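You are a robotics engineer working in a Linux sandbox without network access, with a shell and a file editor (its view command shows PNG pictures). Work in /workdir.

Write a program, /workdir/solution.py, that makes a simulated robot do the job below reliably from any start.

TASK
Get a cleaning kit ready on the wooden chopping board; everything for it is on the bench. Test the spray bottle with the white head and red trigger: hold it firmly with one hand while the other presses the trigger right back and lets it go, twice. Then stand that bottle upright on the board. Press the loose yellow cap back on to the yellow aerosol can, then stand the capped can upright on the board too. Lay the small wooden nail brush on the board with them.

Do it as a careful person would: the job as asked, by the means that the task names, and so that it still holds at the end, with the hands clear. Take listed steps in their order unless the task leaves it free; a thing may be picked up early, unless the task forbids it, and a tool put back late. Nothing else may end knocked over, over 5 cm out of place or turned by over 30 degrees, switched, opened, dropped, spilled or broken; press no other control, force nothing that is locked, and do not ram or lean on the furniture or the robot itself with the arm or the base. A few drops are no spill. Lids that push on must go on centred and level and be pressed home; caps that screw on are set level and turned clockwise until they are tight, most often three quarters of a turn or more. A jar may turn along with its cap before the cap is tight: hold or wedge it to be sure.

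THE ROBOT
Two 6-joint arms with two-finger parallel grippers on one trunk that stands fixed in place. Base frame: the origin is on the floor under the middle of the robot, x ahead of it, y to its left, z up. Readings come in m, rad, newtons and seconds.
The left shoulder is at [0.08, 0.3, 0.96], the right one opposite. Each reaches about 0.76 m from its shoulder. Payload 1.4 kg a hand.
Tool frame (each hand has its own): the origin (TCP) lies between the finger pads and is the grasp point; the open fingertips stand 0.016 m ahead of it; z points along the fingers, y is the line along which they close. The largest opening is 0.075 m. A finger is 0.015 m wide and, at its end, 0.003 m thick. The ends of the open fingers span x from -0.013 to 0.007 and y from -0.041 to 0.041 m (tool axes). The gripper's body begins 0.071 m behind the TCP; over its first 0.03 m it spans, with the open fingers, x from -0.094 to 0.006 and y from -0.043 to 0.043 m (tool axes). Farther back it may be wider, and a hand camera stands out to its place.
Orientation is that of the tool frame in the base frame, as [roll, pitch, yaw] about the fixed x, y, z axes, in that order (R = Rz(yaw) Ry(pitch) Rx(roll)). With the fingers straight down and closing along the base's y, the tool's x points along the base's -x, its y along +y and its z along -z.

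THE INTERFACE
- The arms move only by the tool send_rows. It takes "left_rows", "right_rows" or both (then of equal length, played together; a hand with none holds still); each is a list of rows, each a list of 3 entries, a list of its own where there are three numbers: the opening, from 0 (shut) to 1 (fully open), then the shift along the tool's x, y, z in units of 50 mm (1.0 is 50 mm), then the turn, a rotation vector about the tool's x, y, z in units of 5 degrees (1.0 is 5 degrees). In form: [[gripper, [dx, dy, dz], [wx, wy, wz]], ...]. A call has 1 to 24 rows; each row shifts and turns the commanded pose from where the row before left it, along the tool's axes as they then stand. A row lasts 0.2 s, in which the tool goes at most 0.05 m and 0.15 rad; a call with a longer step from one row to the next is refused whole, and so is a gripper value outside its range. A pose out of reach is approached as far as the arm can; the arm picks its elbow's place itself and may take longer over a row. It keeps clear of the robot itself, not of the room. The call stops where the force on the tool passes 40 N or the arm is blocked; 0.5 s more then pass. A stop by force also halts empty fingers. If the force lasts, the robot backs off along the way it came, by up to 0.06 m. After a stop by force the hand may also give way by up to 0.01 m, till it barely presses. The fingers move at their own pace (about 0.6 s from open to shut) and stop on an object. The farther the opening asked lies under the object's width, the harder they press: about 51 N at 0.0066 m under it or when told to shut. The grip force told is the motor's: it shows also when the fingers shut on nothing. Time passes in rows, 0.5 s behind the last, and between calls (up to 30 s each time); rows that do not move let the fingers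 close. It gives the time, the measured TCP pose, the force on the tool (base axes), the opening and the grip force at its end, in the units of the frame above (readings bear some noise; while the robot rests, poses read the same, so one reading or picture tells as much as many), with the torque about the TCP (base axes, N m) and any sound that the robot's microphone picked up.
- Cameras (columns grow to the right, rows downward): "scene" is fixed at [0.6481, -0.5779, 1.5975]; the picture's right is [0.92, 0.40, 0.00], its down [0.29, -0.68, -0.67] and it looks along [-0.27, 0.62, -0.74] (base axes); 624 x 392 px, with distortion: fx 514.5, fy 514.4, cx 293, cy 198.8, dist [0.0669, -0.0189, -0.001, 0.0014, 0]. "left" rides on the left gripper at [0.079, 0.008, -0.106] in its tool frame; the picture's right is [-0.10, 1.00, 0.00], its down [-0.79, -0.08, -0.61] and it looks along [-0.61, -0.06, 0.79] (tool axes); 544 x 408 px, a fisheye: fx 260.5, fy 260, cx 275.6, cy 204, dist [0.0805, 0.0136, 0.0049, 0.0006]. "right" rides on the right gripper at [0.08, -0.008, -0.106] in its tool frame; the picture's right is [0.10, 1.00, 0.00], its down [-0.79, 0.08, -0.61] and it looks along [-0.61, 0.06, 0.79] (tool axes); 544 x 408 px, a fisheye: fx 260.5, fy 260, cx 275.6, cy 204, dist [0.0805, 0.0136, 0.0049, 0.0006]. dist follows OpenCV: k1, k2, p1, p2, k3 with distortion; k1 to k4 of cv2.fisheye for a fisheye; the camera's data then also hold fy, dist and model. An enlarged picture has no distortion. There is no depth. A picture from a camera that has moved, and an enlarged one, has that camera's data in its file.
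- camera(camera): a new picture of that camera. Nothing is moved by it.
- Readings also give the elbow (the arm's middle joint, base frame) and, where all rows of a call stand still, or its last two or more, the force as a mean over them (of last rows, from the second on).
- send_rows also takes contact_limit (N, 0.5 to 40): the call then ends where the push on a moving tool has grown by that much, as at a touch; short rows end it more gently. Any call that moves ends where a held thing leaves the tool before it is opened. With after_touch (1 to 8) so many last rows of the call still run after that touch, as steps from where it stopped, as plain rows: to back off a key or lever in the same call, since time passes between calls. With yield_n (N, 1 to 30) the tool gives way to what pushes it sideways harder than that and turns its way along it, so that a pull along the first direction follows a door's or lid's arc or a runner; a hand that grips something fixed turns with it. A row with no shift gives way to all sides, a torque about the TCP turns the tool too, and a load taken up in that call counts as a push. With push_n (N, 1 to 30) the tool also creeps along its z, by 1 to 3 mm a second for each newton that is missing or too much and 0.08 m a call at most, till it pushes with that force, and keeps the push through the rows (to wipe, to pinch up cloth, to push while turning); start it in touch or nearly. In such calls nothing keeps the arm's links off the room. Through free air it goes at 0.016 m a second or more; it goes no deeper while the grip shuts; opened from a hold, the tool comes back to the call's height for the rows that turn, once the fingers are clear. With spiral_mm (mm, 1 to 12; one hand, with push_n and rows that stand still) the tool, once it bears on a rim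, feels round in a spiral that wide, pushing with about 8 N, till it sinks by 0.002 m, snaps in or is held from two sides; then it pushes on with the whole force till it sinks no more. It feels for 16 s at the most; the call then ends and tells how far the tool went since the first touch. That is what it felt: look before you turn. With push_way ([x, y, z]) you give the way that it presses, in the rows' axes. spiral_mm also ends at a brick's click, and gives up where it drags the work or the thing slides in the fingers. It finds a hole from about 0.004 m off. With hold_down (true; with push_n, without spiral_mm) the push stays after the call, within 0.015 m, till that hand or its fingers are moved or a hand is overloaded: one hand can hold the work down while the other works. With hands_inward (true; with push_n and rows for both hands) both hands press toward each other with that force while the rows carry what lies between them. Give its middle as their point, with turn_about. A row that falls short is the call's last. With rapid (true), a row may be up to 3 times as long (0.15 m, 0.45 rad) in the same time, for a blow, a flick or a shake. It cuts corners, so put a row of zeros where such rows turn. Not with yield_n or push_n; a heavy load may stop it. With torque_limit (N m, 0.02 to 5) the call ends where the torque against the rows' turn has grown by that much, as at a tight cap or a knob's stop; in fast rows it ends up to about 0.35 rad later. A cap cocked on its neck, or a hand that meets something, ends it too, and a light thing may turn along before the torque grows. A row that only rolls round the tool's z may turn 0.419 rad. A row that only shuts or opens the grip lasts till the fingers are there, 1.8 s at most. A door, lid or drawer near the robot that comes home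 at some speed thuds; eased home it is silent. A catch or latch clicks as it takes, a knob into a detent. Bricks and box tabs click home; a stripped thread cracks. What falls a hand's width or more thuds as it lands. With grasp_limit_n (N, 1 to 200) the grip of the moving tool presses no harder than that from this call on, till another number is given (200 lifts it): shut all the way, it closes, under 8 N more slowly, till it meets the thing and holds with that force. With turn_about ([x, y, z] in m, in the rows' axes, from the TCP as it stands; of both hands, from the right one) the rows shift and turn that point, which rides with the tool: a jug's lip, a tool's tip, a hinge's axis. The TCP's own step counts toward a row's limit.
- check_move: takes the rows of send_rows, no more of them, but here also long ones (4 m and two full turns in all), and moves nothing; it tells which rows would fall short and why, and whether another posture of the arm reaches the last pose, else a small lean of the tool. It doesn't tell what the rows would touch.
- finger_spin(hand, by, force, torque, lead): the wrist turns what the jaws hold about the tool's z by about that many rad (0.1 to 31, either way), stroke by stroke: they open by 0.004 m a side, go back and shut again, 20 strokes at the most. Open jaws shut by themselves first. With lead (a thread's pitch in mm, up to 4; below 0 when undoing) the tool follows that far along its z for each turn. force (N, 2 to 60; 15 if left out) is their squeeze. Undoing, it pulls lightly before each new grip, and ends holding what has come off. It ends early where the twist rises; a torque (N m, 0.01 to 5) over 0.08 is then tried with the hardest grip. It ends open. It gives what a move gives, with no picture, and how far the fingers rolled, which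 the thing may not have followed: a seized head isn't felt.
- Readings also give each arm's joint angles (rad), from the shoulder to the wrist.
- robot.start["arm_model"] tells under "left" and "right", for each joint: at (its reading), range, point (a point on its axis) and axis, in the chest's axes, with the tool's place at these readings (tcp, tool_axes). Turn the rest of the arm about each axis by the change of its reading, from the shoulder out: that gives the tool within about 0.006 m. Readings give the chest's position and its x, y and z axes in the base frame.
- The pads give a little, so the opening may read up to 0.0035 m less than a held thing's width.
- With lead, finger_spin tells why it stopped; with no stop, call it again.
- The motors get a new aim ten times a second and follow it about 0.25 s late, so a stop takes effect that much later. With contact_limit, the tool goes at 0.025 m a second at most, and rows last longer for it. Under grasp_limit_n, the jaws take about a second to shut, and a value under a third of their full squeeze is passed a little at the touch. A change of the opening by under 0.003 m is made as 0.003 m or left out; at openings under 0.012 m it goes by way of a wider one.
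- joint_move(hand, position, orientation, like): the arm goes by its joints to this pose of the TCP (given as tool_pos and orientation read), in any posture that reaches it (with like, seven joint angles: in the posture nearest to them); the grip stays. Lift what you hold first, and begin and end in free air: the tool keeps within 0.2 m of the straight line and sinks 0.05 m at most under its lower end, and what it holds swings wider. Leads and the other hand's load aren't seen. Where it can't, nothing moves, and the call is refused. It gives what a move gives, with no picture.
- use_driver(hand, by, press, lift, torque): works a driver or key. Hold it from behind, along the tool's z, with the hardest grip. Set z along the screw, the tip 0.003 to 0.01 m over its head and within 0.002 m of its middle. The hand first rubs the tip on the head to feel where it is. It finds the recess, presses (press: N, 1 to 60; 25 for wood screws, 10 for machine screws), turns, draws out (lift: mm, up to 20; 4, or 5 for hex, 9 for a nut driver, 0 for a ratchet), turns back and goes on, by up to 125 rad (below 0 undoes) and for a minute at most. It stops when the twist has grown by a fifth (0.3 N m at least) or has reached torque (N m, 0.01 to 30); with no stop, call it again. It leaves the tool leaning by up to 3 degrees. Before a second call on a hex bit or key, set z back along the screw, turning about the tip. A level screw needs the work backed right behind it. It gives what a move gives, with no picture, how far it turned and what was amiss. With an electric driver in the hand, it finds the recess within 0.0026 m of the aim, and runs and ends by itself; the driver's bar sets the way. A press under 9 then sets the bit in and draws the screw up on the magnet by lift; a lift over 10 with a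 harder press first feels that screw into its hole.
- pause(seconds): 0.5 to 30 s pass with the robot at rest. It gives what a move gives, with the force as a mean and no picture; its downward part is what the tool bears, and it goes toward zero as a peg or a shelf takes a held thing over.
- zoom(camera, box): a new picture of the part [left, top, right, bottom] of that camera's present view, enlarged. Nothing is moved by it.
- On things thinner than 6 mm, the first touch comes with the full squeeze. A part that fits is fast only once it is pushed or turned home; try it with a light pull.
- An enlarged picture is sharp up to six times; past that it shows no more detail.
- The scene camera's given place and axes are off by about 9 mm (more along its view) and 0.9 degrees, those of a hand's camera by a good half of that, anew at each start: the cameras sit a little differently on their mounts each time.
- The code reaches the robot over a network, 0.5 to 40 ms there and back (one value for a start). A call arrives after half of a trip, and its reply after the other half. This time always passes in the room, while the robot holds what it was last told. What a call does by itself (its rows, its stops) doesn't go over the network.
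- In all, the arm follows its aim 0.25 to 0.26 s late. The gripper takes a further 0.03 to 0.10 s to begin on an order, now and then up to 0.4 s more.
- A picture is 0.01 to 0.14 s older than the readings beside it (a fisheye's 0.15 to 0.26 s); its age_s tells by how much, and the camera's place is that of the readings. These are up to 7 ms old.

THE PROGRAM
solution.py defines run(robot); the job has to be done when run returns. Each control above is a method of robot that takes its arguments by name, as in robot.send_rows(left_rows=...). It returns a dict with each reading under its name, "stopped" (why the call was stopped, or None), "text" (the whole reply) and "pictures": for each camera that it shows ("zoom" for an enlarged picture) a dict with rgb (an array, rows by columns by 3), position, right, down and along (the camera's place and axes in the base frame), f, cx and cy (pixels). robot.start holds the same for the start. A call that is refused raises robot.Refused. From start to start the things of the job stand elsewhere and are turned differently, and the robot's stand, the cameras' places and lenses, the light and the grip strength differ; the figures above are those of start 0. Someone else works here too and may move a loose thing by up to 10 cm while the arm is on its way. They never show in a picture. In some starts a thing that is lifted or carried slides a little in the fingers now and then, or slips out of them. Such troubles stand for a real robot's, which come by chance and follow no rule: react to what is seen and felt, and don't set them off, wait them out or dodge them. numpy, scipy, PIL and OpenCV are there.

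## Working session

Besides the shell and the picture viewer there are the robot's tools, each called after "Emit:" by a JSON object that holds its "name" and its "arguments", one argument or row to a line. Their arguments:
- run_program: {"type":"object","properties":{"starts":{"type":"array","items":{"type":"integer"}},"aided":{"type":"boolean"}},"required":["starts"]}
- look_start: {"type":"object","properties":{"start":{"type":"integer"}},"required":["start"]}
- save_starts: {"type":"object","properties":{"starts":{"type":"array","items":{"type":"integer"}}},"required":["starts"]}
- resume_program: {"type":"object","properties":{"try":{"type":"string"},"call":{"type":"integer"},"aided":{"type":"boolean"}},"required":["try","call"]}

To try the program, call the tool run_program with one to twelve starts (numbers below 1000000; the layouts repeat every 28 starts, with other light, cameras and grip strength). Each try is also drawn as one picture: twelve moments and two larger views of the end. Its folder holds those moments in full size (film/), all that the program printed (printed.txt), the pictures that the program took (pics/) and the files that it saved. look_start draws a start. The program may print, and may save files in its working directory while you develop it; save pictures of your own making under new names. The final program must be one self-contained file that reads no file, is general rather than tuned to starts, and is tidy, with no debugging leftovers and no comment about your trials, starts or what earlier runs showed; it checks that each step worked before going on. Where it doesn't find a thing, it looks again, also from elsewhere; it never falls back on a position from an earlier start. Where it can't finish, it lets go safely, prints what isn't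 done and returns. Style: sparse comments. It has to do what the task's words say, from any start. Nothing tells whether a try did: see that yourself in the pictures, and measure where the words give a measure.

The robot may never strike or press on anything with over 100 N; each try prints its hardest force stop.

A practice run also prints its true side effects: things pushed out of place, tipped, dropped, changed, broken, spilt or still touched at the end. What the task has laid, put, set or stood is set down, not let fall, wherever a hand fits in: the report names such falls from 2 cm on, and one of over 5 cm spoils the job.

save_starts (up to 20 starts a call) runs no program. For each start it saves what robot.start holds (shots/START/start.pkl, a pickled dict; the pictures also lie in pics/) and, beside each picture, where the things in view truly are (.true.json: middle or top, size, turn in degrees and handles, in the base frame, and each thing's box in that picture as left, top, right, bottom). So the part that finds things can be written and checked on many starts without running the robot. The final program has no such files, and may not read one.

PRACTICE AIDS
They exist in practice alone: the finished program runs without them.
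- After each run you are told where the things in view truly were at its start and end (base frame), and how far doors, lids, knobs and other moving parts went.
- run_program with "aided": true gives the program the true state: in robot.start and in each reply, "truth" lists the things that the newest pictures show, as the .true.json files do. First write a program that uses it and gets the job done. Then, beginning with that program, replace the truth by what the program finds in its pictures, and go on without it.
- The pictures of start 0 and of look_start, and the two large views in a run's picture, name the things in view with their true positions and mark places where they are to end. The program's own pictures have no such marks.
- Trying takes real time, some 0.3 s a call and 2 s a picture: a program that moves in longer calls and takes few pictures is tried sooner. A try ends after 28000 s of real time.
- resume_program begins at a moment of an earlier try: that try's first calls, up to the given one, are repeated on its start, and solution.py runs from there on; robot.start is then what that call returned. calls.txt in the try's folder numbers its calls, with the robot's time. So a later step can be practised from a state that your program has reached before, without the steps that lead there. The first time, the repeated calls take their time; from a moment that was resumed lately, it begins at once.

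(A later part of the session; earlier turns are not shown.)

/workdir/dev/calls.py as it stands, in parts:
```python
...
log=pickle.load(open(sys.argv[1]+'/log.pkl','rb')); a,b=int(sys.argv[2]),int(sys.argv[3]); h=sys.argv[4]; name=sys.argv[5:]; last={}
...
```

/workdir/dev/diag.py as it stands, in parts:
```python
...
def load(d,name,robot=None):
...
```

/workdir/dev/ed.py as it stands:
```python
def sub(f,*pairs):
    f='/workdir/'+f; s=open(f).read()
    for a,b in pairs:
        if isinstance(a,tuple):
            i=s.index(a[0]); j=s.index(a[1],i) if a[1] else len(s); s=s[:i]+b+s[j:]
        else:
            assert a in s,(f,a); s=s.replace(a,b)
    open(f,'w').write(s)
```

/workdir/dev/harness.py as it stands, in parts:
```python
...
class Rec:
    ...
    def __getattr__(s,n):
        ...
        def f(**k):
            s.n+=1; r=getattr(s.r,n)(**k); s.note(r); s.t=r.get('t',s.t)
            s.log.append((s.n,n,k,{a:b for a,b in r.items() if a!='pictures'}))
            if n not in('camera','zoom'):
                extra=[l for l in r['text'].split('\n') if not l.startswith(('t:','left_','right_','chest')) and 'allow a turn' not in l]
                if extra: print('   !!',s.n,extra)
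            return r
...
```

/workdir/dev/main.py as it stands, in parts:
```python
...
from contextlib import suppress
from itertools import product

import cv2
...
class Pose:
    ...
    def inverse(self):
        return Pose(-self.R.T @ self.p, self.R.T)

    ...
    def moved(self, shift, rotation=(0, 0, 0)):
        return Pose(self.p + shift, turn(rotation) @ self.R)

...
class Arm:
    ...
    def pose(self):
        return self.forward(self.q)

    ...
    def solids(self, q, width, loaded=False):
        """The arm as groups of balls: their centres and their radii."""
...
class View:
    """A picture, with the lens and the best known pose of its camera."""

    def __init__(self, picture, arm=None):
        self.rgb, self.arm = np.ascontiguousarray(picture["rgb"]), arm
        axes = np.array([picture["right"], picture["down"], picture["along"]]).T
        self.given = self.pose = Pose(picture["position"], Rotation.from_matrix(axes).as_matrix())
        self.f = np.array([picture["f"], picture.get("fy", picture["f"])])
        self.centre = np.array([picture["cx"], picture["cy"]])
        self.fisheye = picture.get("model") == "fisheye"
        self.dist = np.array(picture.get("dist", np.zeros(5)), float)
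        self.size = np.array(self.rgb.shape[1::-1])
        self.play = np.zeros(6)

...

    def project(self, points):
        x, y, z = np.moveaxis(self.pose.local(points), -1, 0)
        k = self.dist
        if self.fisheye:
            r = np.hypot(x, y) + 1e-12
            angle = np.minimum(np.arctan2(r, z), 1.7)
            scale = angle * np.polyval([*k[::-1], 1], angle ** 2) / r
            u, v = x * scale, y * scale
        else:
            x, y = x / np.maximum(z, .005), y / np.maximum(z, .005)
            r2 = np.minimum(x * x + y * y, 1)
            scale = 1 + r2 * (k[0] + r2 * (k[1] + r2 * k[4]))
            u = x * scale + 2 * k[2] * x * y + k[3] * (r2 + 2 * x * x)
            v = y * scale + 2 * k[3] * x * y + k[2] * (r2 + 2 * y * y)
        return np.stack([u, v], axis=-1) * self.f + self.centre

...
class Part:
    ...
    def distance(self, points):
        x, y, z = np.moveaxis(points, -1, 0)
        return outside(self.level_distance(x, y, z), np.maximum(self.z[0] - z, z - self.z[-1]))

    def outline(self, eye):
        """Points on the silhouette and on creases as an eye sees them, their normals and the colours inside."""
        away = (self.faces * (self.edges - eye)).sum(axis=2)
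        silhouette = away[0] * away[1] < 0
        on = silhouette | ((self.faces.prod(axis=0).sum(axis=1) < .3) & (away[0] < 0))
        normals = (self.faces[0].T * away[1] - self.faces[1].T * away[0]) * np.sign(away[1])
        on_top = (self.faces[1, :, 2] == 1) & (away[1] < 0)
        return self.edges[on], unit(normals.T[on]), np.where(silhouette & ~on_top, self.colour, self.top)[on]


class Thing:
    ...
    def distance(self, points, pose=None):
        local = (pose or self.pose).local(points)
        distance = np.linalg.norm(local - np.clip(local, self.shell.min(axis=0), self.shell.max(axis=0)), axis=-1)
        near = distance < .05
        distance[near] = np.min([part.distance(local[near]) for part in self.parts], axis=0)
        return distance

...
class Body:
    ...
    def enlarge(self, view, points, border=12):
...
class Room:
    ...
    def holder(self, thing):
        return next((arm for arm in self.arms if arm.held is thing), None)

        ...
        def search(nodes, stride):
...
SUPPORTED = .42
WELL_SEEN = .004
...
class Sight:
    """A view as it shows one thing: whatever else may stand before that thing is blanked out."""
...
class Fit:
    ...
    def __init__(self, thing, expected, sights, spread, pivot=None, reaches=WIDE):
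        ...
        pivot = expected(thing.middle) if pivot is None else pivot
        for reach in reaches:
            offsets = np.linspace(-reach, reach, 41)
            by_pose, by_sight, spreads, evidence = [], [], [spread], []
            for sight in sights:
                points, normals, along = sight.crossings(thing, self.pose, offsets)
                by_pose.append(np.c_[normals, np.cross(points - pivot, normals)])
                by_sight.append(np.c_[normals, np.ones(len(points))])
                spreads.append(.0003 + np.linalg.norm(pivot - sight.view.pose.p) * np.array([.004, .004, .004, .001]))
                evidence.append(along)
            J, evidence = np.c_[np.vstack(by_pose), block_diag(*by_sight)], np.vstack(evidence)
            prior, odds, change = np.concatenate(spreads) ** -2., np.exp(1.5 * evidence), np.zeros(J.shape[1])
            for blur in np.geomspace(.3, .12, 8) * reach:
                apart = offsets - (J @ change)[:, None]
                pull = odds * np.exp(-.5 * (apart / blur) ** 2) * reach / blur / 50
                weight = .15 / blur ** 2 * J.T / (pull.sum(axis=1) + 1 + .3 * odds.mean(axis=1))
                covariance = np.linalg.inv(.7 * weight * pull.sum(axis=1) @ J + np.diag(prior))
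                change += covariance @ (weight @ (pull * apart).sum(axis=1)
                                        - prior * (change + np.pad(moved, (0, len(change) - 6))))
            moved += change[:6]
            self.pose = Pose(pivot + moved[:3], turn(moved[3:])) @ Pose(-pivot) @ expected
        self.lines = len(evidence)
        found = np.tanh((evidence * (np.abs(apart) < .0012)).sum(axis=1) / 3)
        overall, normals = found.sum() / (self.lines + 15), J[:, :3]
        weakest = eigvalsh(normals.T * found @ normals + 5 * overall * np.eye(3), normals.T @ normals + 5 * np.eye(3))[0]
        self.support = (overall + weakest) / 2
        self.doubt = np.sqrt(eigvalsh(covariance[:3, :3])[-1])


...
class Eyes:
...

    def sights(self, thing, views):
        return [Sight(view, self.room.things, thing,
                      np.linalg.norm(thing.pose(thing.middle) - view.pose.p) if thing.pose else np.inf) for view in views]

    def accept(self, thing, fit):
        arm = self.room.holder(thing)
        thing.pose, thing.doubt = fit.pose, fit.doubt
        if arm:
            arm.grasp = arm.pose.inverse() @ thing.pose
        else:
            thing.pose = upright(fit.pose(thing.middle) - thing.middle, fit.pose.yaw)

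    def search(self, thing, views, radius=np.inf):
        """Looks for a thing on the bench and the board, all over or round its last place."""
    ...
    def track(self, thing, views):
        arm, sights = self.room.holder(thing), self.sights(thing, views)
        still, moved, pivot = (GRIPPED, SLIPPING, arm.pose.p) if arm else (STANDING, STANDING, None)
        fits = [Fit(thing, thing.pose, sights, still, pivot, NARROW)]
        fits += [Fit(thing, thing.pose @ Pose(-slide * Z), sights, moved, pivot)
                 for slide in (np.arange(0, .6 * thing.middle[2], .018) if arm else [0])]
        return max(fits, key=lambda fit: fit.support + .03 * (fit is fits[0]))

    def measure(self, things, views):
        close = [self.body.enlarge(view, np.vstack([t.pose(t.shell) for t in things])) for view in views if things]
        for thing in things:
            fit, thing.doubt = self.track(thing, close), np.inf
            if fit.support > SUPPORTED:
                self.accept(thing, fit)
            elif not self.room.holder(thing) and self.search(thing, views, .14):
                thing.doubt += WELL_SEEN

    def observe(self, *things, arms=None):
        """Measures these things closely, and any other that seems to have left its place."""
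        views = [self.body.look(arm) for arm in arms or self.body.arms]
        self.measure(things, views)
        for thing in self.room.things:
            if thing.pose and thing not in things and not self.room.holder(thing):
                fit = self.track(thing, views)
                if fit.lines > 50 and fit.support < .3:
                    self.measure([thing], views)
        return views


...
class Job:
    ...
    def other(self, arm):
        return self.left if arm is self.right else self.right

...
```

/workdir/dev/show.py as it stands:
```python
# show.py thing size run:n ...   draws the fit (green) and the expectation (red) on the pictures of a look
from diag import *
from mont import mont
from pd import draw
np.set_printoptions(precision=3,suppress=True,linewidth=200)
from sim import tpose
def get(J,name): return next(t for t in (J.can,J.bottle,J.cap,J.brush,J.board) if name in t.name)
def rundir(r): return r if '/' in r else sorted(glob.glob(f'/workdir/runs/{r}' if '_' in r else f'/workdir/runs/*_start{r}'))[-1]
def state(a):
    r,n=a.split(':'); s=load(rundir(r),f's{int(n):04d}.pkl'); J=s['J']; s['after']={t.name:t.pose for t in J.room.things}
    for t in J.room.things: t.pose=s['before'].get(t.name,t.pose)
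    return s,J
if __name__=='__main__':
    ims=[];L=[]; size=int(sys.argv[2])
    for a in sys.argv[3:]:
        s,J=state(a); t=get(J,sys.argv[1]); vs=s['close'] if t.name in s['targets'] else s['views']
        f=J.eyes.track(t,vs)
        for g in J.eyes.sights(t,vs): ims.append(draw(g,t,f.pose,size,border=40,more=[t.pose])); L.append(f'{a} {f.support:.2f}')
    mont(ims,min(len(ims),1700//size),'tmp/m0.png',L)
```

View /workdir/tmp/m0.png

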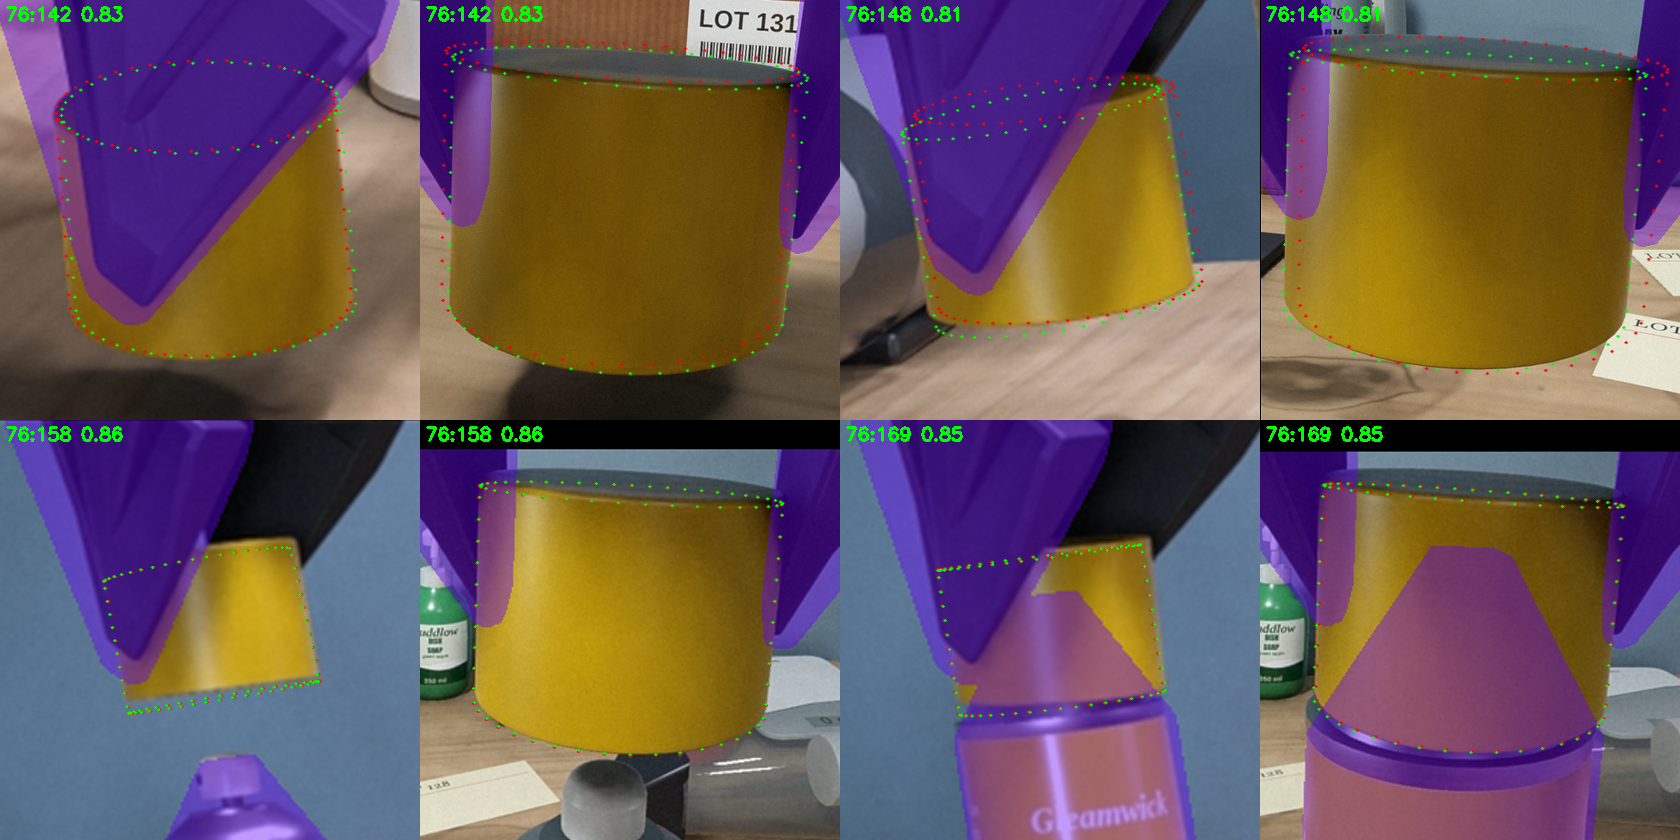

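```bash
cd /workdir && cat > tmp/e.py <<'E'
from ed import sub
sub('src/a_core.py',
("from itertools import product\n","from copy import copy\nfrom itertools import product\n"),
('''    """A picture, with the lens and the best known pose of its camera."""

''','''    """A picture, with the lens and the best known pose of its camera."""

    doubt = .004

'''),
("""    def project(self, points):
""","""    def pinned(self, shift):
        view = copy(self)
        view.pose, view.doubt = self.pose.moved(-shift), 0.0
        return view

    def project(self, points):
"""))
sub('src/b_things.py',
("""        on = silhouette | ((self.faces.prod(axis=0).sum(axis=1) < .3) & (away[0] < 0))
""","""        sharp = self.faces.prod(axis=0).sum(axis=1) < .3
        on_top = (self.faces[1, :, 2] == 1) & (away[1] < 0)
        far_rim = sharp & on_top & (self.roundness == 1)
        on = np.where(silhouette, ~far_rim, sharp & (away[0] < 0))
"""),
("""        on_top = (self.faces[1, :, 2] == 1) & (away[1] < 0)
        return self.edges[on]""","""        return self.edges[on]"""))
sub('src/e_eyes.py',
("np.array([.004, .004, .004, .001]))","np.r_[[sight.view.doubt] * 3, .001])"),
("        self.lines = len(evidence)\n","        self.lines, self.shifts = len(evidence), change[6:].reshape(-1, 4)[:, :3]\n"),
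(("    def sights(","    def accept("),'''    def sights(self, thing, views):
        if not thing.pose:
            return [Sight(view, self.room.things, thing) for view in views]
        higher = [other for other in self.room.things
                  if other.pose and other.pose(other.shell)[:, 2].max() > thing.pose.p[2] + .036]
        return [Sight(view, higher, thing, np.linalg.norm(thing.pose(thing.middle) - view.pose.p)) for view in views]

'''),
(("    def measure(","    def observe("),'''    def measure(self, things, views):
        """Where there are two things, the second is measured against the part of the first that is next to it."""
        points = np.vstack([thing.pose(thing.shell) for thing in things])
        close = [self.body.enlarge(view, points[things[-1].distance(points) < .08]) for view in views]
        for thing in things:
            fit, thing.doubt = self.track(thing, close), np.inf
            if fit.support > SUPPORTED:
                self.accept(thing, fit)
                close = [view.pinned(shift) for view, shift in zip(close, fit.shifts)]
            elif not self.room.holder(thing) and self.search(thing, views, .14):
                thing.doubt += WELL_SEEN

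'''),
("        self.measure(things, views)\n","        if things:\n            self.measure(things, views)\n"))
E
dev/py tmp/e.py; cat > dev/evalcap.py <<'E'
from show import *
import main
R=[]
for d in sys.argv[2:][int(sys.argv[1])::2]:
    grasp=None; o=[]
    for l in open(d+'/out.txt'):
        if 'CAP*' in l or ('CAP ' in l and 'CAN ' in l and '/3' not in l[-70:-45]):
            n=int(l.split()[0]); s,J=state(f'{d}:{n}'); t=J.cap; a=J.right; close=s['close']; T=s['T']
            if grasp and a.held: t.pose=a.pose@grasp
            row=[]
            if 'CAN ' in l:
                for v in close:
                    v.rgb=v.rgb.copy(); v.solids=v.solids+[(J.can.pose(J.can.shell[J.can.shell[:,2]<.13]*[1.4,1.4,1]),np.zeros(1))]
                sights=J.eyes.sights; J.eyes.sights=lambda th,vs:[Sight(v,J.room.things,th) for v in vs]
                c=J.eyes.track(J.can,close); J.eyes.sights=sights; J.eyes.accept(J.can,c)
                for v in close: v.solids=v.solids[:-1]
                for cl in (close,[v.pinned(sh) for v,sh in zip(close,c.shifts)]):
                    f=J.eyes.track(t,cl); row+=[*((f.pose(.02*Z)-T['can cap']['centre'])-(J.can.pose(.1093*Z)-T['wood polish can']['centre']))*1e3,f.support]
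                if T['can cap']['tilt']<20: R.append([bool(a.held),*row,c.support]); o.append(f"[{row[4]:.1f} {row[5]:.1f} {row[6]:.1f}]")
            else: f=J.eyes.track(t,close)
            o.append(f"{f.pose.tilt:.0f}/{T['can cap']['tilt']}"); grasp=a.pose.inverse()@f.pose
    print(d[-2:],*o)
R=np.array(R)
for h in (1,0): print(h,R[R[:,0]==h,1:].mean(0).round(2),R[R[:,0]==h,1:].std(0).round(2))
E
dev/two dev/evalcap.py runs/017* runs/018* runs/021*
```

```text
56 0/0 1/0 [1.4 0.3 0.4] 0/2 [0.7 0.4 0.4] 0/2 [0.4 0.1 0.4] 0/0
58 0/0 0/1 2/3 [2.0 0.4 -0.3] 5/6 [1.3 0.2 -0.2] 5/6 0/32
60 1/1 2/0 [1.6 0.1 0.5] 1/0 [1.9 0.6 1.1] 1/0 [1.1 -0.2 -0.5] 0/0
62 1/1 1/2 [1.3 0.1 1.4] 5/6 [0.7 0.4 1.3] 3/3 [1.0 0.3 -1.1] 0/0
64 0/0 0/0 [2.4 0.2 -0.8] 1/1 [1.7 -0.4 0.1] 1/2 [0.6 0.5 -0.6] 0/0
66 0/0 0/1 2/3 [0.7 1.2 -0.1] 5/6 [1.0 1.4 0.6] 6/7 0/29
68 1/1 1/1 3/4 [1.4 0.1 0.0] 6/6 [0.9 0.8 0.7] 5/6 0/30
70 0/0 0/0 [1.9 -0.0 -0.9] 0/0 [1.5 0.1 -0.8] 0/1 [0.8 -0.3 -0.7] 0/0 [0.3 0.2 -0.6] 0/0
72 0/0 1/1 2/2 [0.0 0.6 -0.0] 3/3 [-0.6 0.6 0.3] 2/2 [0.1 0.1 -0.8] 3/3 [-0.2 -0.7 -0.5] 0/0
74 0/0 0/0 [1.9 0.4 -0.3] 0/1 [1.4 0.9 -0.5] 0/0 [1.7 0.1 -1.2] 0/1 [1.1 -0.7 -0.7] 0/1 [0.6 -0.1 -0.6] 0/0
76 1/1 1/1 0/1 [1.6 0.7 0.7] 0/0 [1.0 0.9 0.0] 3/3 [1.8 0.7 -0.9] 4/4 0/30
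78 0/0 1/0 1/0 [0.5 0.9 0.4] 1/1 [0.2 0.7 -0.1] 2/3 [0.5 0.1 -1.2] 3/4 [-0.0 -0.1 -0.4] 0/0
80 0/0 0/0 0/0 [1.6 0.5 -0.3] 1/1 [1.7 0.7 0.8] 1/0 [0.9 0.5 -1.4] 0/2 [1.2 0.6 -1.0] 0/2 [1.0 0.0 -0.4] 0/0
1 [ 1.01  0.43 -0.28  0.88  1.18  0.41 -0.1   0.86  0.65] [0.82 0.48 0.61 0.01 0.65 0.44 0.73 0.04 0.1 ]
0 [-0.08  0.18 -0.02  0.9   0.53  0.   -0.48  0.9   0.84] [0.52 0.35 0.5  0.01 0.44 0.33 0.37 0.01 0.06]
57 1/1 1/1 [1.0 -0.1 0.2] 1/3 [0.8 -0.2 -0.8] 2/3 [0.7 -0.2 -0.2] 0/0
59 0/0 0/1 [0.7 -0.4 0.4] 1/2 [0.5 0.3 -0.4] 1/2 [-0.4 0.3 -0.4] 0/0
61
63 0/0 0/0 0/0 [0.4 0.4 -0.5] 0/0 [0.4 -0.0 -0.8] 1/1 [0.1 -0.1 -0.4] 0/0
65 1/1 0/0 1/1 [1.0 0.2 1.4] 3/4 [-0.1 0.3 1.2] 3/4 [1.5 -0.0 0.1] 0/0
67 0/0 0/1 1/2 [1.1 0.1 1.4] 4/5 [0.2 1.0 1.2] 4/5 [0.9 -0.3 0.3] 0/5
69 0/0 0/0 [1.7 -0.6 0.1] 0/1 [0.9 0.1 -0.3] 1/1 [0.8 0.7 -0.6] 0/0
71 0/0 1/0 0/0 [-0.4 0.4 0.5] 1/1 [-0.5 0.0 1.0] 1/1 [-0.2 0.6 -1.4] 1/1 [0.3 0.4 -1.4] 0/0
73
75 0/0 1/0 0/1 [0.3 0.6 0.3] 1/1 [0.6 0.5 -0.2] 2/3 [1.2 -0.5 -1.5] 3/3 [0.9 -0.1 -0.6] 0/0
77 0/0 0/0 [1.0 0.6 -0.6] 1/1 [0.4 0.3 -1.1] 0/0 [1.0 -0.3 -1.3] 0/0 [1.3 0.0 -1.2] 1/1 [-0.5 1.3 -2.1] 0/0
79 0/0 0/0 0/0 [1.4 1.0 0.6] 0/0 [1.2 0.4 0.5] 0/1 [0.8 0.8 -0.8] 0/1 [0.6 0.9 -1.2] 1/2 [1.0 0.3 -1.0] 1/1 [0.2 0.9 -0.7] 0/1
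81
1 [ 0.48  0.25 -0.29  0.88  0.68  0.24 -0.16  0.85  0.65] [0.64 0.45 0.8  0.01 0.54 0.43 0.89 0.07 0.07]
0 [-0.04  0.32 -0.37  0.89  0.45  0.28 -0.61  0.89  0.79] [1.1  0.61 0.64 0.03 0.6  0.5  0.67 0.04 0.06]
```

```bash
cd /workdir && sed -n '/== press/,/== lay/p' runs/021_start79/out.txt | cut -c1-220 | sed -n 10,26p; cat dev/calls.py; grep '!!' runs/021_start7[49]/out.txt | grep -v 'stops so far\|click' | cut -c1-250;  grep '!!' runs/021_start74/out.txt | head -5 | cut -c1-300
```

```text
  165 seat_cap<cap_can: | CAN s0.70 n347 d2.0 m1 e[-1 0 -1] | CAP* s0.88 n73 d2.0 m1 e[1 1 -1] tilt 0/1  (tle 0.67/270 ush 0.00/0 ard 0.79/83)
  170 seat_cap<cap_can: | CAN s0.77 n294 d2.0 m2 e[-2 1 -0] | CAP* s0.87 n65 d2.3 m1 e[0 2 -1] tilt 0/1  (tle 0.67/271 ush 0.00/0 ard 0.78/82)
  175 seat_cap<cap_can: | CAN s0.78 n292 d2.0 m1 e[-1 -0 -0] | CAP* s0.86 n64 d2.4 m1 e[1 1 -1] tilt 0/2  (tle 0.68/271 ush 0.00/0 ard 0.77/84)
  180 seat_cap<cap_can: | CAN s0.79 n294 d2.0 m1 e[-1 1 0] | CAP* s0.86 n68 d2.4 m1 e[2 1 -1] tilt 0/1  (tle 0.68/271 ush 0.00/0 ard 0.80/80)
  187 seat_cap<cap_can: | CAN s0.83 n277 d2.2 m0 e[-1 1 0] | CAP s0.92 n119 d2.3 m2 e[-1 2 -0] tilt 0/1  (tle 0.68/272 ush 0.00/0 ard 0.78/117)
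   !! 203 ['stops so far: 1', 'stopped in row 2 (right hand): the arm was blocked (hand on something outside); the commanded pose is now the measured one']
   !! 204 ['stops so far: 1']
   !! 205 ['stops so far: 1']
   !! 206 ['stops so far: 1']
Trying again: the cap didn't snap on.
   !! 207 ['stops so far: 1']
   !! 208 ['stops so far: 1']
   !! 209 ['stops so far: 1']
   !! 210 ['stops so far: 1']
   !! 211 ['stops so far: 1']
   !! 212 ['stops so far: 1']
   !! 213 ['stops so far: 1']
import sys,pickle,numpy as np
log=pickle.load(open(sys.argv[1]+'/log.pkl','rb')); a,b=int(sys.argv[2]),int(sys.argv[3]); h=sys.argv[4]; name=sys.argv[5:]; last={}
for n,k,args,r in log:
    if a<=n<=b:
        if k=='send_rows' and h+'_rows' in args: print(n,r['t'],len(args[h+'_rows']),np.round(r[h+'_tool_pos'],4).tolist(),'w',r[h+'_gripper_width'],r[h+'_grip_force'],np.round(r[h+'_contact_force'],1).tolist(),(r['stopped'] or '')[:30],*[l for l in r['text'].split('\n') if 'heard' in l])
        for t in r.get('truth',[]):
            if any(t['name'].endswith(x) for x in name) and last.get(t['name'])!=t['centre']: last[t['name']]=t['centre']; print('   ',n,t['name'][-6:],t['centre'],t.get('yaw'),t.get('tilt'),t.get('foot_top_z'))
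   !! 100 ['heard: click']
   !! 102 ['heard: click']
   !! 193 ['heard: snap', 'stops so far: 1', 'stopped in row 2 (right hand): the arm was blocked (hand on something outside); the commanded pose is now the measured one']
   !! 194 ['stops so far: 1']
   !! 195 ['stops so far: 1']
```

```bash
cd /workdir && sed -i "s/and 'allow a turn' not in l\]/and 'allow a turn' not in l and 'stops so' not in l]/" dev/harness.py; python dev/calls.py runs/021_start79 187 228 right cap can | cut -c1-150; python dev/calls.py runs/021_start74 176 200 right cap can | cut -c1-150; cat > tmp/t7.py <<'E'
import pickle,glob,numpy as np
for d in sorted(glob.glob('runs/0[12][178]*')):
    try: log=pickle.load(open(d+'/log.pkl','rb'))
    except Exception: continue
    for i,(n,k,a,r) in enumerate(log):
        if k=='send_rows' and 'snap' in r['text']: print(d[-2:],[np.round(x[3]['right_contact_force']).astype(int).tolist() for x in log[i-2:i+1]],r['right_tool_pos'],round(r['right_orientation'][1],2))
E
python tmp/t7.py
```

```text
    187 sh can [0.509, -0.369, 0.978] -128.0 0 [0.868, 1.087]
    187 an cap [0.507, -0.371, 1.092] -110.0 1 [1.071, 1.112]
188 180.3 4 [0.4534, -0.3611, 1.1609] w 0.0 35.0 [2.9, -1.2, 0.5] 
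189 181.7 4 [0.4993, -0.3699, 1.1481] w 0.0 34.8 [-7.8, 1.7, -8.3] 
190 183.0 4 [0.5002, -0.3683, 1.1318] w 0.0 35.3 [3.3, -0.9, 3.0] 
191 184.3 4 [0.5008, -0.3692, 1.1264] w 0.0 35.3 [4.4, -1.3, 5.7] 
    191 sh can [0.51, -0.369, 0.978] -128.0 0 [0.868, 1.088]
192 185.4 3 [0.5002, -0.3686, 1.1259] w 0.0 34.7 [-0.4, -0.2, 0.1] 
    192 sh can [0.509, -0.369, 0.978] -128.0 0 [0.868, 1.088]
193 186.3 2 [0.5004, -0.3692, 1.1253] w 0.0 35.3 [5.1, 0.5, 9.4] 
194 187.2 2 [0.5002, -0.3691, 1.1244] w 0.0 35.0 [4.4, 0.0, 11.2] 
195 188.2 2 [0.4995, -0.3692, 1.1231] w 0.0 34.9 [-1.5, -1.0, 9.0] 
196 189.1 2 [0.4986, -0.3687, 1.122] w 0.0 35.2 [-0.8, 0.0, 11.4] 
197 190.0 2 [0.4983, -0.3694, 1.1213] w 0.0 35.1 [0.8, -0.3, 16.1] 
198 190.9 2 [0.4979, -0.3686, 1.1185] w 0.0 35.3 [-1.1, 0.2, 17.3] 
199 191.8 2 [0.4981, -0.3701, 1.1167] w 0.0 35.0 [2.0, 1.0, 22.7] 
200 192.7 2 [0.499, -0.3696, 1.1132] w 0.0 34.9 [0.0, 0.0, 21.9] 
201 193.6 2 [0.4985, -0.3694, 1.1128] w 0.0 35.4 [2.8, -0.4, 26.0] 
202 194.5 2 [0.4982, -0.3694, 1.1121] w 0.0 35.3 [1.5, -0.3, 28.7] 
203 196.2 2 [0.5145, -0.3712, 1.1275] w 0.0 35.0 [2.0, -0.1, 4.9] stopped in row 2 (right hand):
    203 sh can [0.51, -0.369, 0.978] -127.0 0 [0.868, 1.088]
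    203 an cap [0.508, -0.371, 1.095] -110.0 3 [1.073, 1.116]
204 197.9 6 [0.4986, -0.3686, 1.1264] w 0.0 35.5 [1.7, 0.0, 2.4] 
    204 sh can [0.505, -0.369, 0.979] -127.0 2 [0.868, 1.09]
    204 an cap [0.501, -0.37, 1.092] -110.0 2 [1.071, 1.114]
205 199.0 3 [0.4852, -0.3674, 1.1317] w 0.0 35.1 [-6.5, 1.7, -6.1] 
    205 sh can [0.509, -0.369, 0.978] -127.0 0 [0.868, 1.088]
    205 an cap [0.506, -0.371, 1.092] -111.0 0 [1.071, 1.112]
206 201.3 4 [0.4852, -0.3672, 1.1319] w 0.0751 0.1 [1.3, 0.6, -0.1] 
    206 sh can [0.51, -0.369, 0.978] -127.0 0 [0.868, 1.087]
    206 an cap [0.509, -0.371, 1.091] -111.0 0 [1.071, 1.111]
207 203.0 4 [0.4852, -0.3672, 1.1319] w 0.0 41.7 [1.2, -0.8, 1.2] 
208 204.4 4 [0.489, -0.3676, 1.1361] w 0.0 41.8 [3.2, -0.4, 2.3] 
209 205.7 4 [0.4939, -0.3687, 1.127] w 0.0 41.8 [6.4, -0.5, 5.6] 
    209 an cap [0.51, -0.371, 1.091] -111.0 0 [1.071, 1.111]
210 206.4 1 [0.4989, -0.3685, 1.13] w 0.0 41.9 [4.6, -1.5, 2.5] 
211 207.1 1 [0.5007, -0.369, 1.1327] w 0.0 41.9 [3.7, -1.2, 2.9] 
212 208.4 4 [0.4989, -0.3689, 1.1262] w 0.0 41.3 [3.3, -1.2, 4.0] 
213 209.5 3 [0.4979, -0.369, 1.1258] w 0.0 41.4 [5.5, -1.2, 10.5] 
    213 an cap [0.51, -0.371, 1.092] -111.0 0 [1.071, 1.112]
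214 210.4 2 [0.4979, -0.3679, 1.1251] w 0.0 41.6 [3.6, -0.7, 8.3] 
    214 an cap [0.51, -0.371, 1.091] -111.0 0 [1.071, 1.112]
215 211.4 2 [0.4977, -0.3678, 1.1243] w 0.0 41.8 [1.9, 0.3, 8.7] 
216 212.3 2 [0.4966, -0.3679, 1.1231] w 0.0 41.2 [1.7, 0.2, 11.5] 
217 213.4 2 [0.4957, -0.369, 1.122] w 0.0 41.8 [-3.6, 1.0, 8.9] 
218 214.4 2 [0.4954, -0.3666, 1.1216] w 0.0 40.8 [-2.8, 0.5, 13.0]  heard: snap
    218 an cap [0.509, -0.369, 1.092] -111.0 0 [1.072, 1.112]
219 216.1 6 [0.4975, -0.3668, 1.1264] w 0.0 41.3 [-7.8, 1.7, -7.0] 
    219 an cap [0.51, -0.369, 1.092] -111.0 0 [1.072, 1.112]
220 217.4 3 [0.4981, -0.3693, 1.1441] w 0.0 41.6 [4.6, -1.5, 5.2] 
221 219.6 4 [0.4981, -0.3692, 1.144] w 0.0747 0.0 [0.2, -0.7, -0.3] 
223 223.1 9 [0.4405, -0.3587, 1.0292] w 0.0747 0.1 [3.4, -0.9, 3.3] 
227 225.5 8 [0.5157, -0.37, 1.0025] w 0.0747 0.0 [-1.4, 0.8, 0.2] 
    227 sh can [0.511, -0.37, 0.978] -127.0 1 [0.868, 1.088]
    227 an cap [0.513, -0.37, 1.092] -111.0 1 [1.072, 1.113]
    176 sh can [0.532, -0.4, 0.969] 3.0 0 [0.86, 1.079]
    176 an cap [0.53, -0.401, 1.083] -106.0 0 [1.063, 1.103]
179 179.3 4 [0.471, -0.3891, 1.1532] w 0.0 36.7 [1.3, -0.9, 0.5] 
180 180.6 4 [0.5202, -0.3992, 1.146] w 0.0 36.7 [-5.9, 0.9, -5.6] 
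181 182.0 4 [0.5214, -0.3992, 1.1292] w 0.0 36.6 [4.6, -1.7, 3.5] 
182 183.3 4 [0.5224, -0.3997, 1.1245] w 0.0 36.4 [7.0, -1.9, 6.4] 
183 184.5 3 [0.5214, -0.3991, 1.1235] w 0.0 36.3 [-1.3, 0.5, 1.5] 
184 185.4 2 [0.5212, -0.3991, 1.1225] w 0.0 36.5 [-6.4, 1.7, -2.4] 
    184 an cap [0.529, -0.401, 1.083] -106.0 0 [1.063, 1.103]
185 186.3 2 [0.5211, -0.3983, 1.1215] w 0.0 36.9 [-1.6, -0.3, 5.9] 
186 187.3 2 [0.5203, -0.3993, 1.1197] w 0.0 37.0 [-1.5, 0.5, 7.6] 
    186 an cap [0.53, -0.401, 1.083] -106.0 0 [1.063, 1.103]
187 188.2 2 [0.5198, -0.3999, 1.1188] w 0.0 36.5 [1.2, 0.7, 12.5] 
188 189.3 2 [0.5198, -0.3986, 1.1178] w 0.0 36.0 [-3.2, 0.7, 11.7] 
189 190.2 2 [0.5193, -0.3991, 1.1155] w 0.0 36.3 [-2.8, 1.2, 14.8] 
190 191.2 2 [0.5192, -0.3994, 1.1129] w 0.0 36.3 [0.7, 0.5, 20.9] 
191 192.1 2 [0.5202, -0.3997, 1.1087] w 0.0 36.5 [2.6, -0.8, 22.0] 
192 193.0 2 [0.52, -0.4, 1.1077] w 0.0 36.6 [-1.9, 1.1, 19.8] 
193 194.5 2 [0.5311, -0.4007, 1.1258] w 0.0 36.3 [-1.1, 0.7, 2.1] stopped in row 2 (right hand): heard: snap
194 196.2 6 [0.5232, -0.4002, 1.1236] w 0.0 36.3 [4.6, -1.0, 3.7] 
195 197.3 3 [0.5119, -0.3968, 1.1267] w 0.0 36.0 [-5.7, 1.3, -5.3] 
196 199.1 4 [0.5115, -0.3975, 1.1274] w 0.0749 0.1 [-4.1, 0.9, -3.4] 
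198 202.5 8 [0.4488, -0.3819, 1.0211] w 0.0749 0.1 [3.6, -2.0, 0.9] Traceback (most recent call last):
  File "/workdir/tmp/t7.py", line 6, in <module>
    if k=='send_rows' and 'snap' in r['text']: print(d[-2:],[np.round(x[3]['right_contact_force']).astype(int).tolist() for x in log[i-2:i+1]],r['right_tool_pos'],round(r['right_orientation'][1],2))
                                                                      ~~~~^^^^^^^^^^^^^^^^^^^^^^^
KeyError: 'right_contact_force'
```

```bash
cd /workdir && cat > tmp/t7.py <<'E'
import pickle,glob,numpy as np
for d in sorted(glob.glob('runs/0[12][178]*')):
    try: log=[l for l in pickle.load(open(d+'/log.pkl','rb')) if l[1]=='send_rows']
    except Exception: continue
    for i,(n,k,a,r) in enumerate(log):
        if 'snap' in r['text']:
            j=i
            while len(log[j][2].get('right_rows',[]))==2: j-=1
            print(d[-2:],'cmd',2+3*(i-j),[np.round(x[3]['right_contact_force']).astype(int).tolist() for x in log[i-2:i+1]],np.round((np.array(r['right_tool_pos'])-log[j][3]['right_tool_pos'])*1e3,1),round(r['right_orientation'][1],2))
E
python tmp/t7.py
```

```text
t4 cmd 2 [[-1, 0, 8], [0, 1, 12], [-1, 1, 13]] [0. 0. 0.] 0.67
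56 cmd 14 [[3, -1, 11], [-1, 0, 8], [1, 1, 13]] [ 0.5  2.  -3. ] 0.69
57 cmd 20 [[-1, 1, 10], [0, 0, 16], [0, 0, 16]] [-2.6 -0.3 -7.4] 0.67
59 cmd 14 [[-4, 0, 5], [3, 0, 13], [0, -1, 13]] [-2.5 -0.1 -5.5] 0.82
60 cmd 17 [[0, 0, 8], [2, 0, 15], [-1, -1, 15]] [-1.7 -0.4 -5.7] 0.68
62 cmd 17 [[1, -1, 12], [0, 0, 15], [-2, 1, 13]] [-2.2  1.1 -5.5] 0.66
63 cmd 17 [[1, -1, 11], [-4, 1, 10], [0, -1, 16]] [-2.1  0.5 -6.6] 0.75
64 cmd 17 [[1, -1, 12], [0, 0, 12], [2, 0, 17]] [-0.9  0.8 -3.8] 0.71
65 cmd 14 [[2, 0, 11], [2, 0, 11], [1, 0, 14]] [-1.4 -0.5 -4.5] 0.68
69 cmd 14 [[-1, 0, 6], [1, 0, 10], [-4, 0, 8]] [-1.5 -0.2 -5.8] 0.8
70 cmd 17 [[-2, 1, 7], [1, -1, 15], [2, 0, 14]] [-0.3  1.5 -4.9] 0.78
71 cmd 14 [[-4, 1, 5], [-2, 0, 8], [-2, 2, 10]] [-2.4  0.4 -3.6] 0.57
72 cmd 2 [[-3, 0, -3], [3, -1, 2], [8, -2, 6]] [0. 0. 0.] 0.6
74 cmd 32 [[3, -1, 22], [-2, 1, 20], [-1, 1, 2]] [ 9.7 -1.6  2.3] 0.85
75 cmd 14 [[-2, 0, 6], [4, 0, 14], [2, -1, 14]] [-1.9  0.  -5.3] 0.74
77 cmd 14 [[-5, 0, 2], [-3, 1, 6], [1, -1, 14]] [-2.3  1.5 -4.3] 0.73
78 cmd 14 [[-1, 0, 5], [1, -1, 12], [0, 0, 12]] [-2.   0.2 -4.2] 0.65
79 cmd 17 [[2, 0, 12], [-4, 1, 9], [-3, 0, 13]] [-2.5  2.4 -4.2] 0.7
80 cmd 17 [[-4, 0, 7], [2, 0, 16], [-2, 1, 13]] [-1.8 -0.7 -5.6] 0.71
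```

```bash
cd /workdir && sed -n '/== press/,/== lay/p' runs/021_start72/out.txt | cut -c1-200 | sed -n 9,30p; python dev/calls.py runs/021_start72 174 232 right cap can | cut -c1-150
```

```text
  168 seat_cap<cap_can: | CAN s0.73 n351 d1.9 m1 e[-1 2 0] | CAP* s0.82 n69 d2.0 m1 e[1 2 -1] tilt 0/2  (tle 0.67/268 ush 0.00/0 ard 0.64/32)
  172 seat_cap<cap_can: | CAN s0.79 n294 d2.0 m0 e[-1 2 0] | CAP* s0.83 n60 d2.6 m1 e[2 2 -2] tilt 0/3  (tle 0.67/268 ush 0.00/0 ard 0.62/31)
  179 seat_cap<cap_can: | CAN s0.89 n267 d2.2 m0 e[-1 2 1] | CAP s0.92 n118 d2.3 m1 e[-0 1 1]  (tle 0.68/268 ush 0.00/0 ard 0.81/52)
   !! 183 ['heard: snap']
== stand the can on the board 188 187.4
  193 take<put_on_board: | CAN s0.88 n470 d1.7 m2 e[2 1 0]  (tle 0.68/270 ush 0.00/0 ard 0.63/32)
  195 take<put_on_board: | CAN s0.69 n114 d1.6 m2 e[2 1 0] tilt 0/1  (tle 0.00/0 ush 0.00/0 ard 0.00/0)
  201 take<put_on_board: | CAN* s0.16 n179 dinf m0 e[17 -3 53] tilt 5/1  (tle 0.68/270 ush 0.00/0 ard 0.64/32)
Trying again: the can isn't seen well.
  205 look_for_missing<recover: | CAN* s0.14 n178 dinf m0 e[16 -4 53] tilt 5/1  (tle 0.65/256 ush 0.00/0 ard 0.46/15)
  209 look_for_missing<recover: | CAN* s0.14 n173 dinf m0 e[17 -4 53] tilt 5/1  (tle 0.61/231 ush 0.00/0 ard 0.00/0)
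  212 look_for_missing<recover: | CAN* s0.43 n220 d2.2 m25 e[3 1 33] tilt 1/1  (tle 0.61/227 ush 0.00/0 ard 0.00/0)
  216 put_on_board: | BOARD s0.90 n172 d2.4 m1 e[1 -0 0] y-1  (tle 0.64/304 ush 0.82/74)
  220 go<set_down<put_on_board: | CAN* s0.82 n217 d1.9 m32 e[2 3 1]  (tle 0.62/558 ush 0.82/74 ard 0.85/208)
Trying again: the can has moved.
  230 take<put_on_board: | CAN s0.86 n483 d1.5 m2 e[2 2 0]  (tle 0.69/596 ush 0.00/0 ard 0.84/115)
  234 take<put_on_board: | CAN s0.68 n109 d1.7 m2 e[2 2 -1] tilt 0/1  (tle 0.56/261 ush 0.00/0 ard 0.43/40)
  240 take<put_on_board: | CAN* s0.71 n255 d2.0 m2 e[0 1 0] tilt 2/2  (tle 0.65/538 ush 0.00/0 ard 0.76/88)
  245 put_on_board: | BOARD s0.87 n218 d2.0 m0 e[1 -0 -0] y-1  (tle 0.62/563 ush 0.82/74)
  249 go<set_down<put_on_board: | CAN* s0.82 n184 d1.9 m1 e[1 2 1] tilt 2/2  (tle 0.62/549 ush 0.75/116 ard 0.85/198)
  253 set_down<put_on_board: | CAN* s0.76 n209 d1.6 m2 e[1 1 1]  (tle 0.62/287 ush 0.75/144 ard 0.85/200)
  261 set_down<put_on_board: | CAN s0.83 n346 d1.4 m2 e[2 1 0]  (tle 0.67/352 ush 0.75/148 ard 0.83/214)
174 172.3 4 [0.4616, -0.3961, 1.0765] w 0.075 0.0 [-1.9, 0.0, -2.7] 
    174 sh can [0.458, -0.4, 0.967] 121.0 0 [0.857, 1.077]
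    174 an cap [0.457, -0.4, 1.081] -117.0 0 [1.061, 1.101]
175 174.4 8 [0.4123, -0.385, 1.1368] w 0.075 0.0 [-0.5, 1.5, -2.4] 
180 176.7 4 [0.4121, -0.3848, 1.1376] w 0.0 42.1 [0.8, -0.8, -0.8] 
181 178.0 4 [0.4529, -0.3933, 1.1244] w 0.0 42.4 [-3.4, 0.0, -3.3] 
182 179.4 4 [0.4532, -0.3955, 1.1108] w 0.0 42.0 [2.9, -0.7, 1.6] 
183 180.7 4 [0.4558, -0.3947, 1.1052] w 0.0 42.0 [7.6, -1.5, 6.0]  heard: snap
    183 an cap [0.458, -0.4, 1.081] -117.0 0 [1.061, 1.101]
184 181.9 3 [0.4556, -0.3951, 1.1049] w 0.0 42.3 [-3.3, 1.9, -1.0] 
185 182.8 2 [0.4555, -0.3952, 1.1045] w 0.0 42.0 [-1.5, 0.9, 2.1] 
186 184.6 6 [0.456, -0.3949, 1.1049] w 0.0 41.7 [0.6, -0.3, 1.4] 
187 185.7 3 [0.4546, -0.3945, 1.1234] w 0.0 42.2 [-7.8, 3.6, -8.2] 
188 187.4 4 [0.4548, -0.3942, 1.1224] w 0.075 0.0 [-1.9, 0.0, 0.6] 
190 191.1 9 [0.4013, -0.3807, 1.0026] w 0.075 0.0 [1.5, -1.0, 1.2] 
194 193.7 8 [0.4716, -0.3975, 0.972] w 0.075 0.0 [-4.1, 1.9, 0.1] 
    194 sh can [0.46, -0.4, 0.967] 121.0 1 [0.857, 1.078]
    194 an cap [0.462, -0.401, 1.082] -117.0 1 [1.061, 1.102]
196 195.4 4 [0.4719, -0.3977, 0.9724] w 0.0552 55.1 [-1.8, 0.3, 0.6] 
    196 sh can [0.46, -0.4, 0.968] 121.0 1 [0.857, 1.078]
    196 an cap [0.463, -0.4, 1.082] -117.0 1 [1.061, 1.102]
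197 196.6 3 [0.4725, -0.3966, 0.973] w 0.0552 54.6 [0.1, -1.3, -5.0] 
    197 sh can [0.461, -0.4, 0.968] 121.0 1 [0.857, 1.078]
198 198.6 5 [0.4801, -0.3998, 1.0244] w 0.0535 54.8 [-1.1, 0.1, -1.2] 
    198 sh can [0.454, -0.398, 0.967] 120.0 1 [0.857, 1.077]
    198 an cap [0.454, -0.399, 1.081] -119.0 1 [1.061, 1.102]
217 210.1 10 [0.5108, -0.2496, 1.0247] w 0.0535 54.7 [-3.8, -0.3, -3.7] 
    217 sh can [0.486, -0.254, 0.967] 143.0 0 [0.857, 1.077]
    217 an cap [0.486, -0.253, 1.081] -95.0 0 [1.061, 1.101]
    219 an cap [0.486, -0.254, 1.081] -95.0 0 [1.061, 1.101]
221 211.6 2 [0.5115, -0.2501, 1.0244] w 0.0535 55.2 [3.4, -0.3, 1.2] 
    221 sh can [0.487, -0.252, 0.967] 143.0 0 [0.857, 1.077]
    221 an cap [0.486, -0.253, 1.081] -95.0 0 [1.061, 1.101]
222 212.8 3 [0.5111, -0.2505, 1.0231] w 0.0535 55.1 [4.7, 0.1, 2.8] 
    222 sh can [0.486, -0.253, 0.967] 143.0 0 [0.857, 1.077]
223 213.9 3 [0.5113, -0.2505, 1.0235] w 0.0535 54.6 [2.2, -0.2, 2.1] 
    223 sh can [0.487, -0.253, 0.967] 143.0 0 [0.857, 1.077]
224 215.5 4 [0.5103, -0.2503, 1.0216] w 0.075 0.1 [1.5, 0.3, 1.6] 
    224 sh can [0.487, -0.252, 0.967] 143.0 0 [0.857, 1.077]
    224 an cap [0.487, -0.252, 1.081] -95.0 0 [1.061, 1.101]
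225 217.6 8 [0.4368, -0.2603, 1.0426] w 0.075 0.1 [1.9, 0.8, 1.2] 
227 221.8 4 [0.4297, -0.2565, 0.9964] w 0.075 0.1 [0.3, -0.8, 2.6] 
231 224.5 8 [0.5028, -0.2527, 0.9766] w 0.075 0.0 [1.1, 1.0, 1.3] 
    231 sh can [0.489, -0.253, 0.968] 143.0 1 [0.857, 1.078]
    231 an cap [0.492, -0.253, 1.082] -95.0 1 [1.061, 1.102]
232 225.2 1 [0.5025, -0.2517, 0.9747] w 0.075 0.0 [-1.8, -1.3, 1.0] 
    232 sh can [0.489, -0.252, 0.968] 143.0 1 [0.857, 1.078]
    232 an cap [0.491, -0.252, 1.082] -95.0 1 [1.061, 1.102]
```

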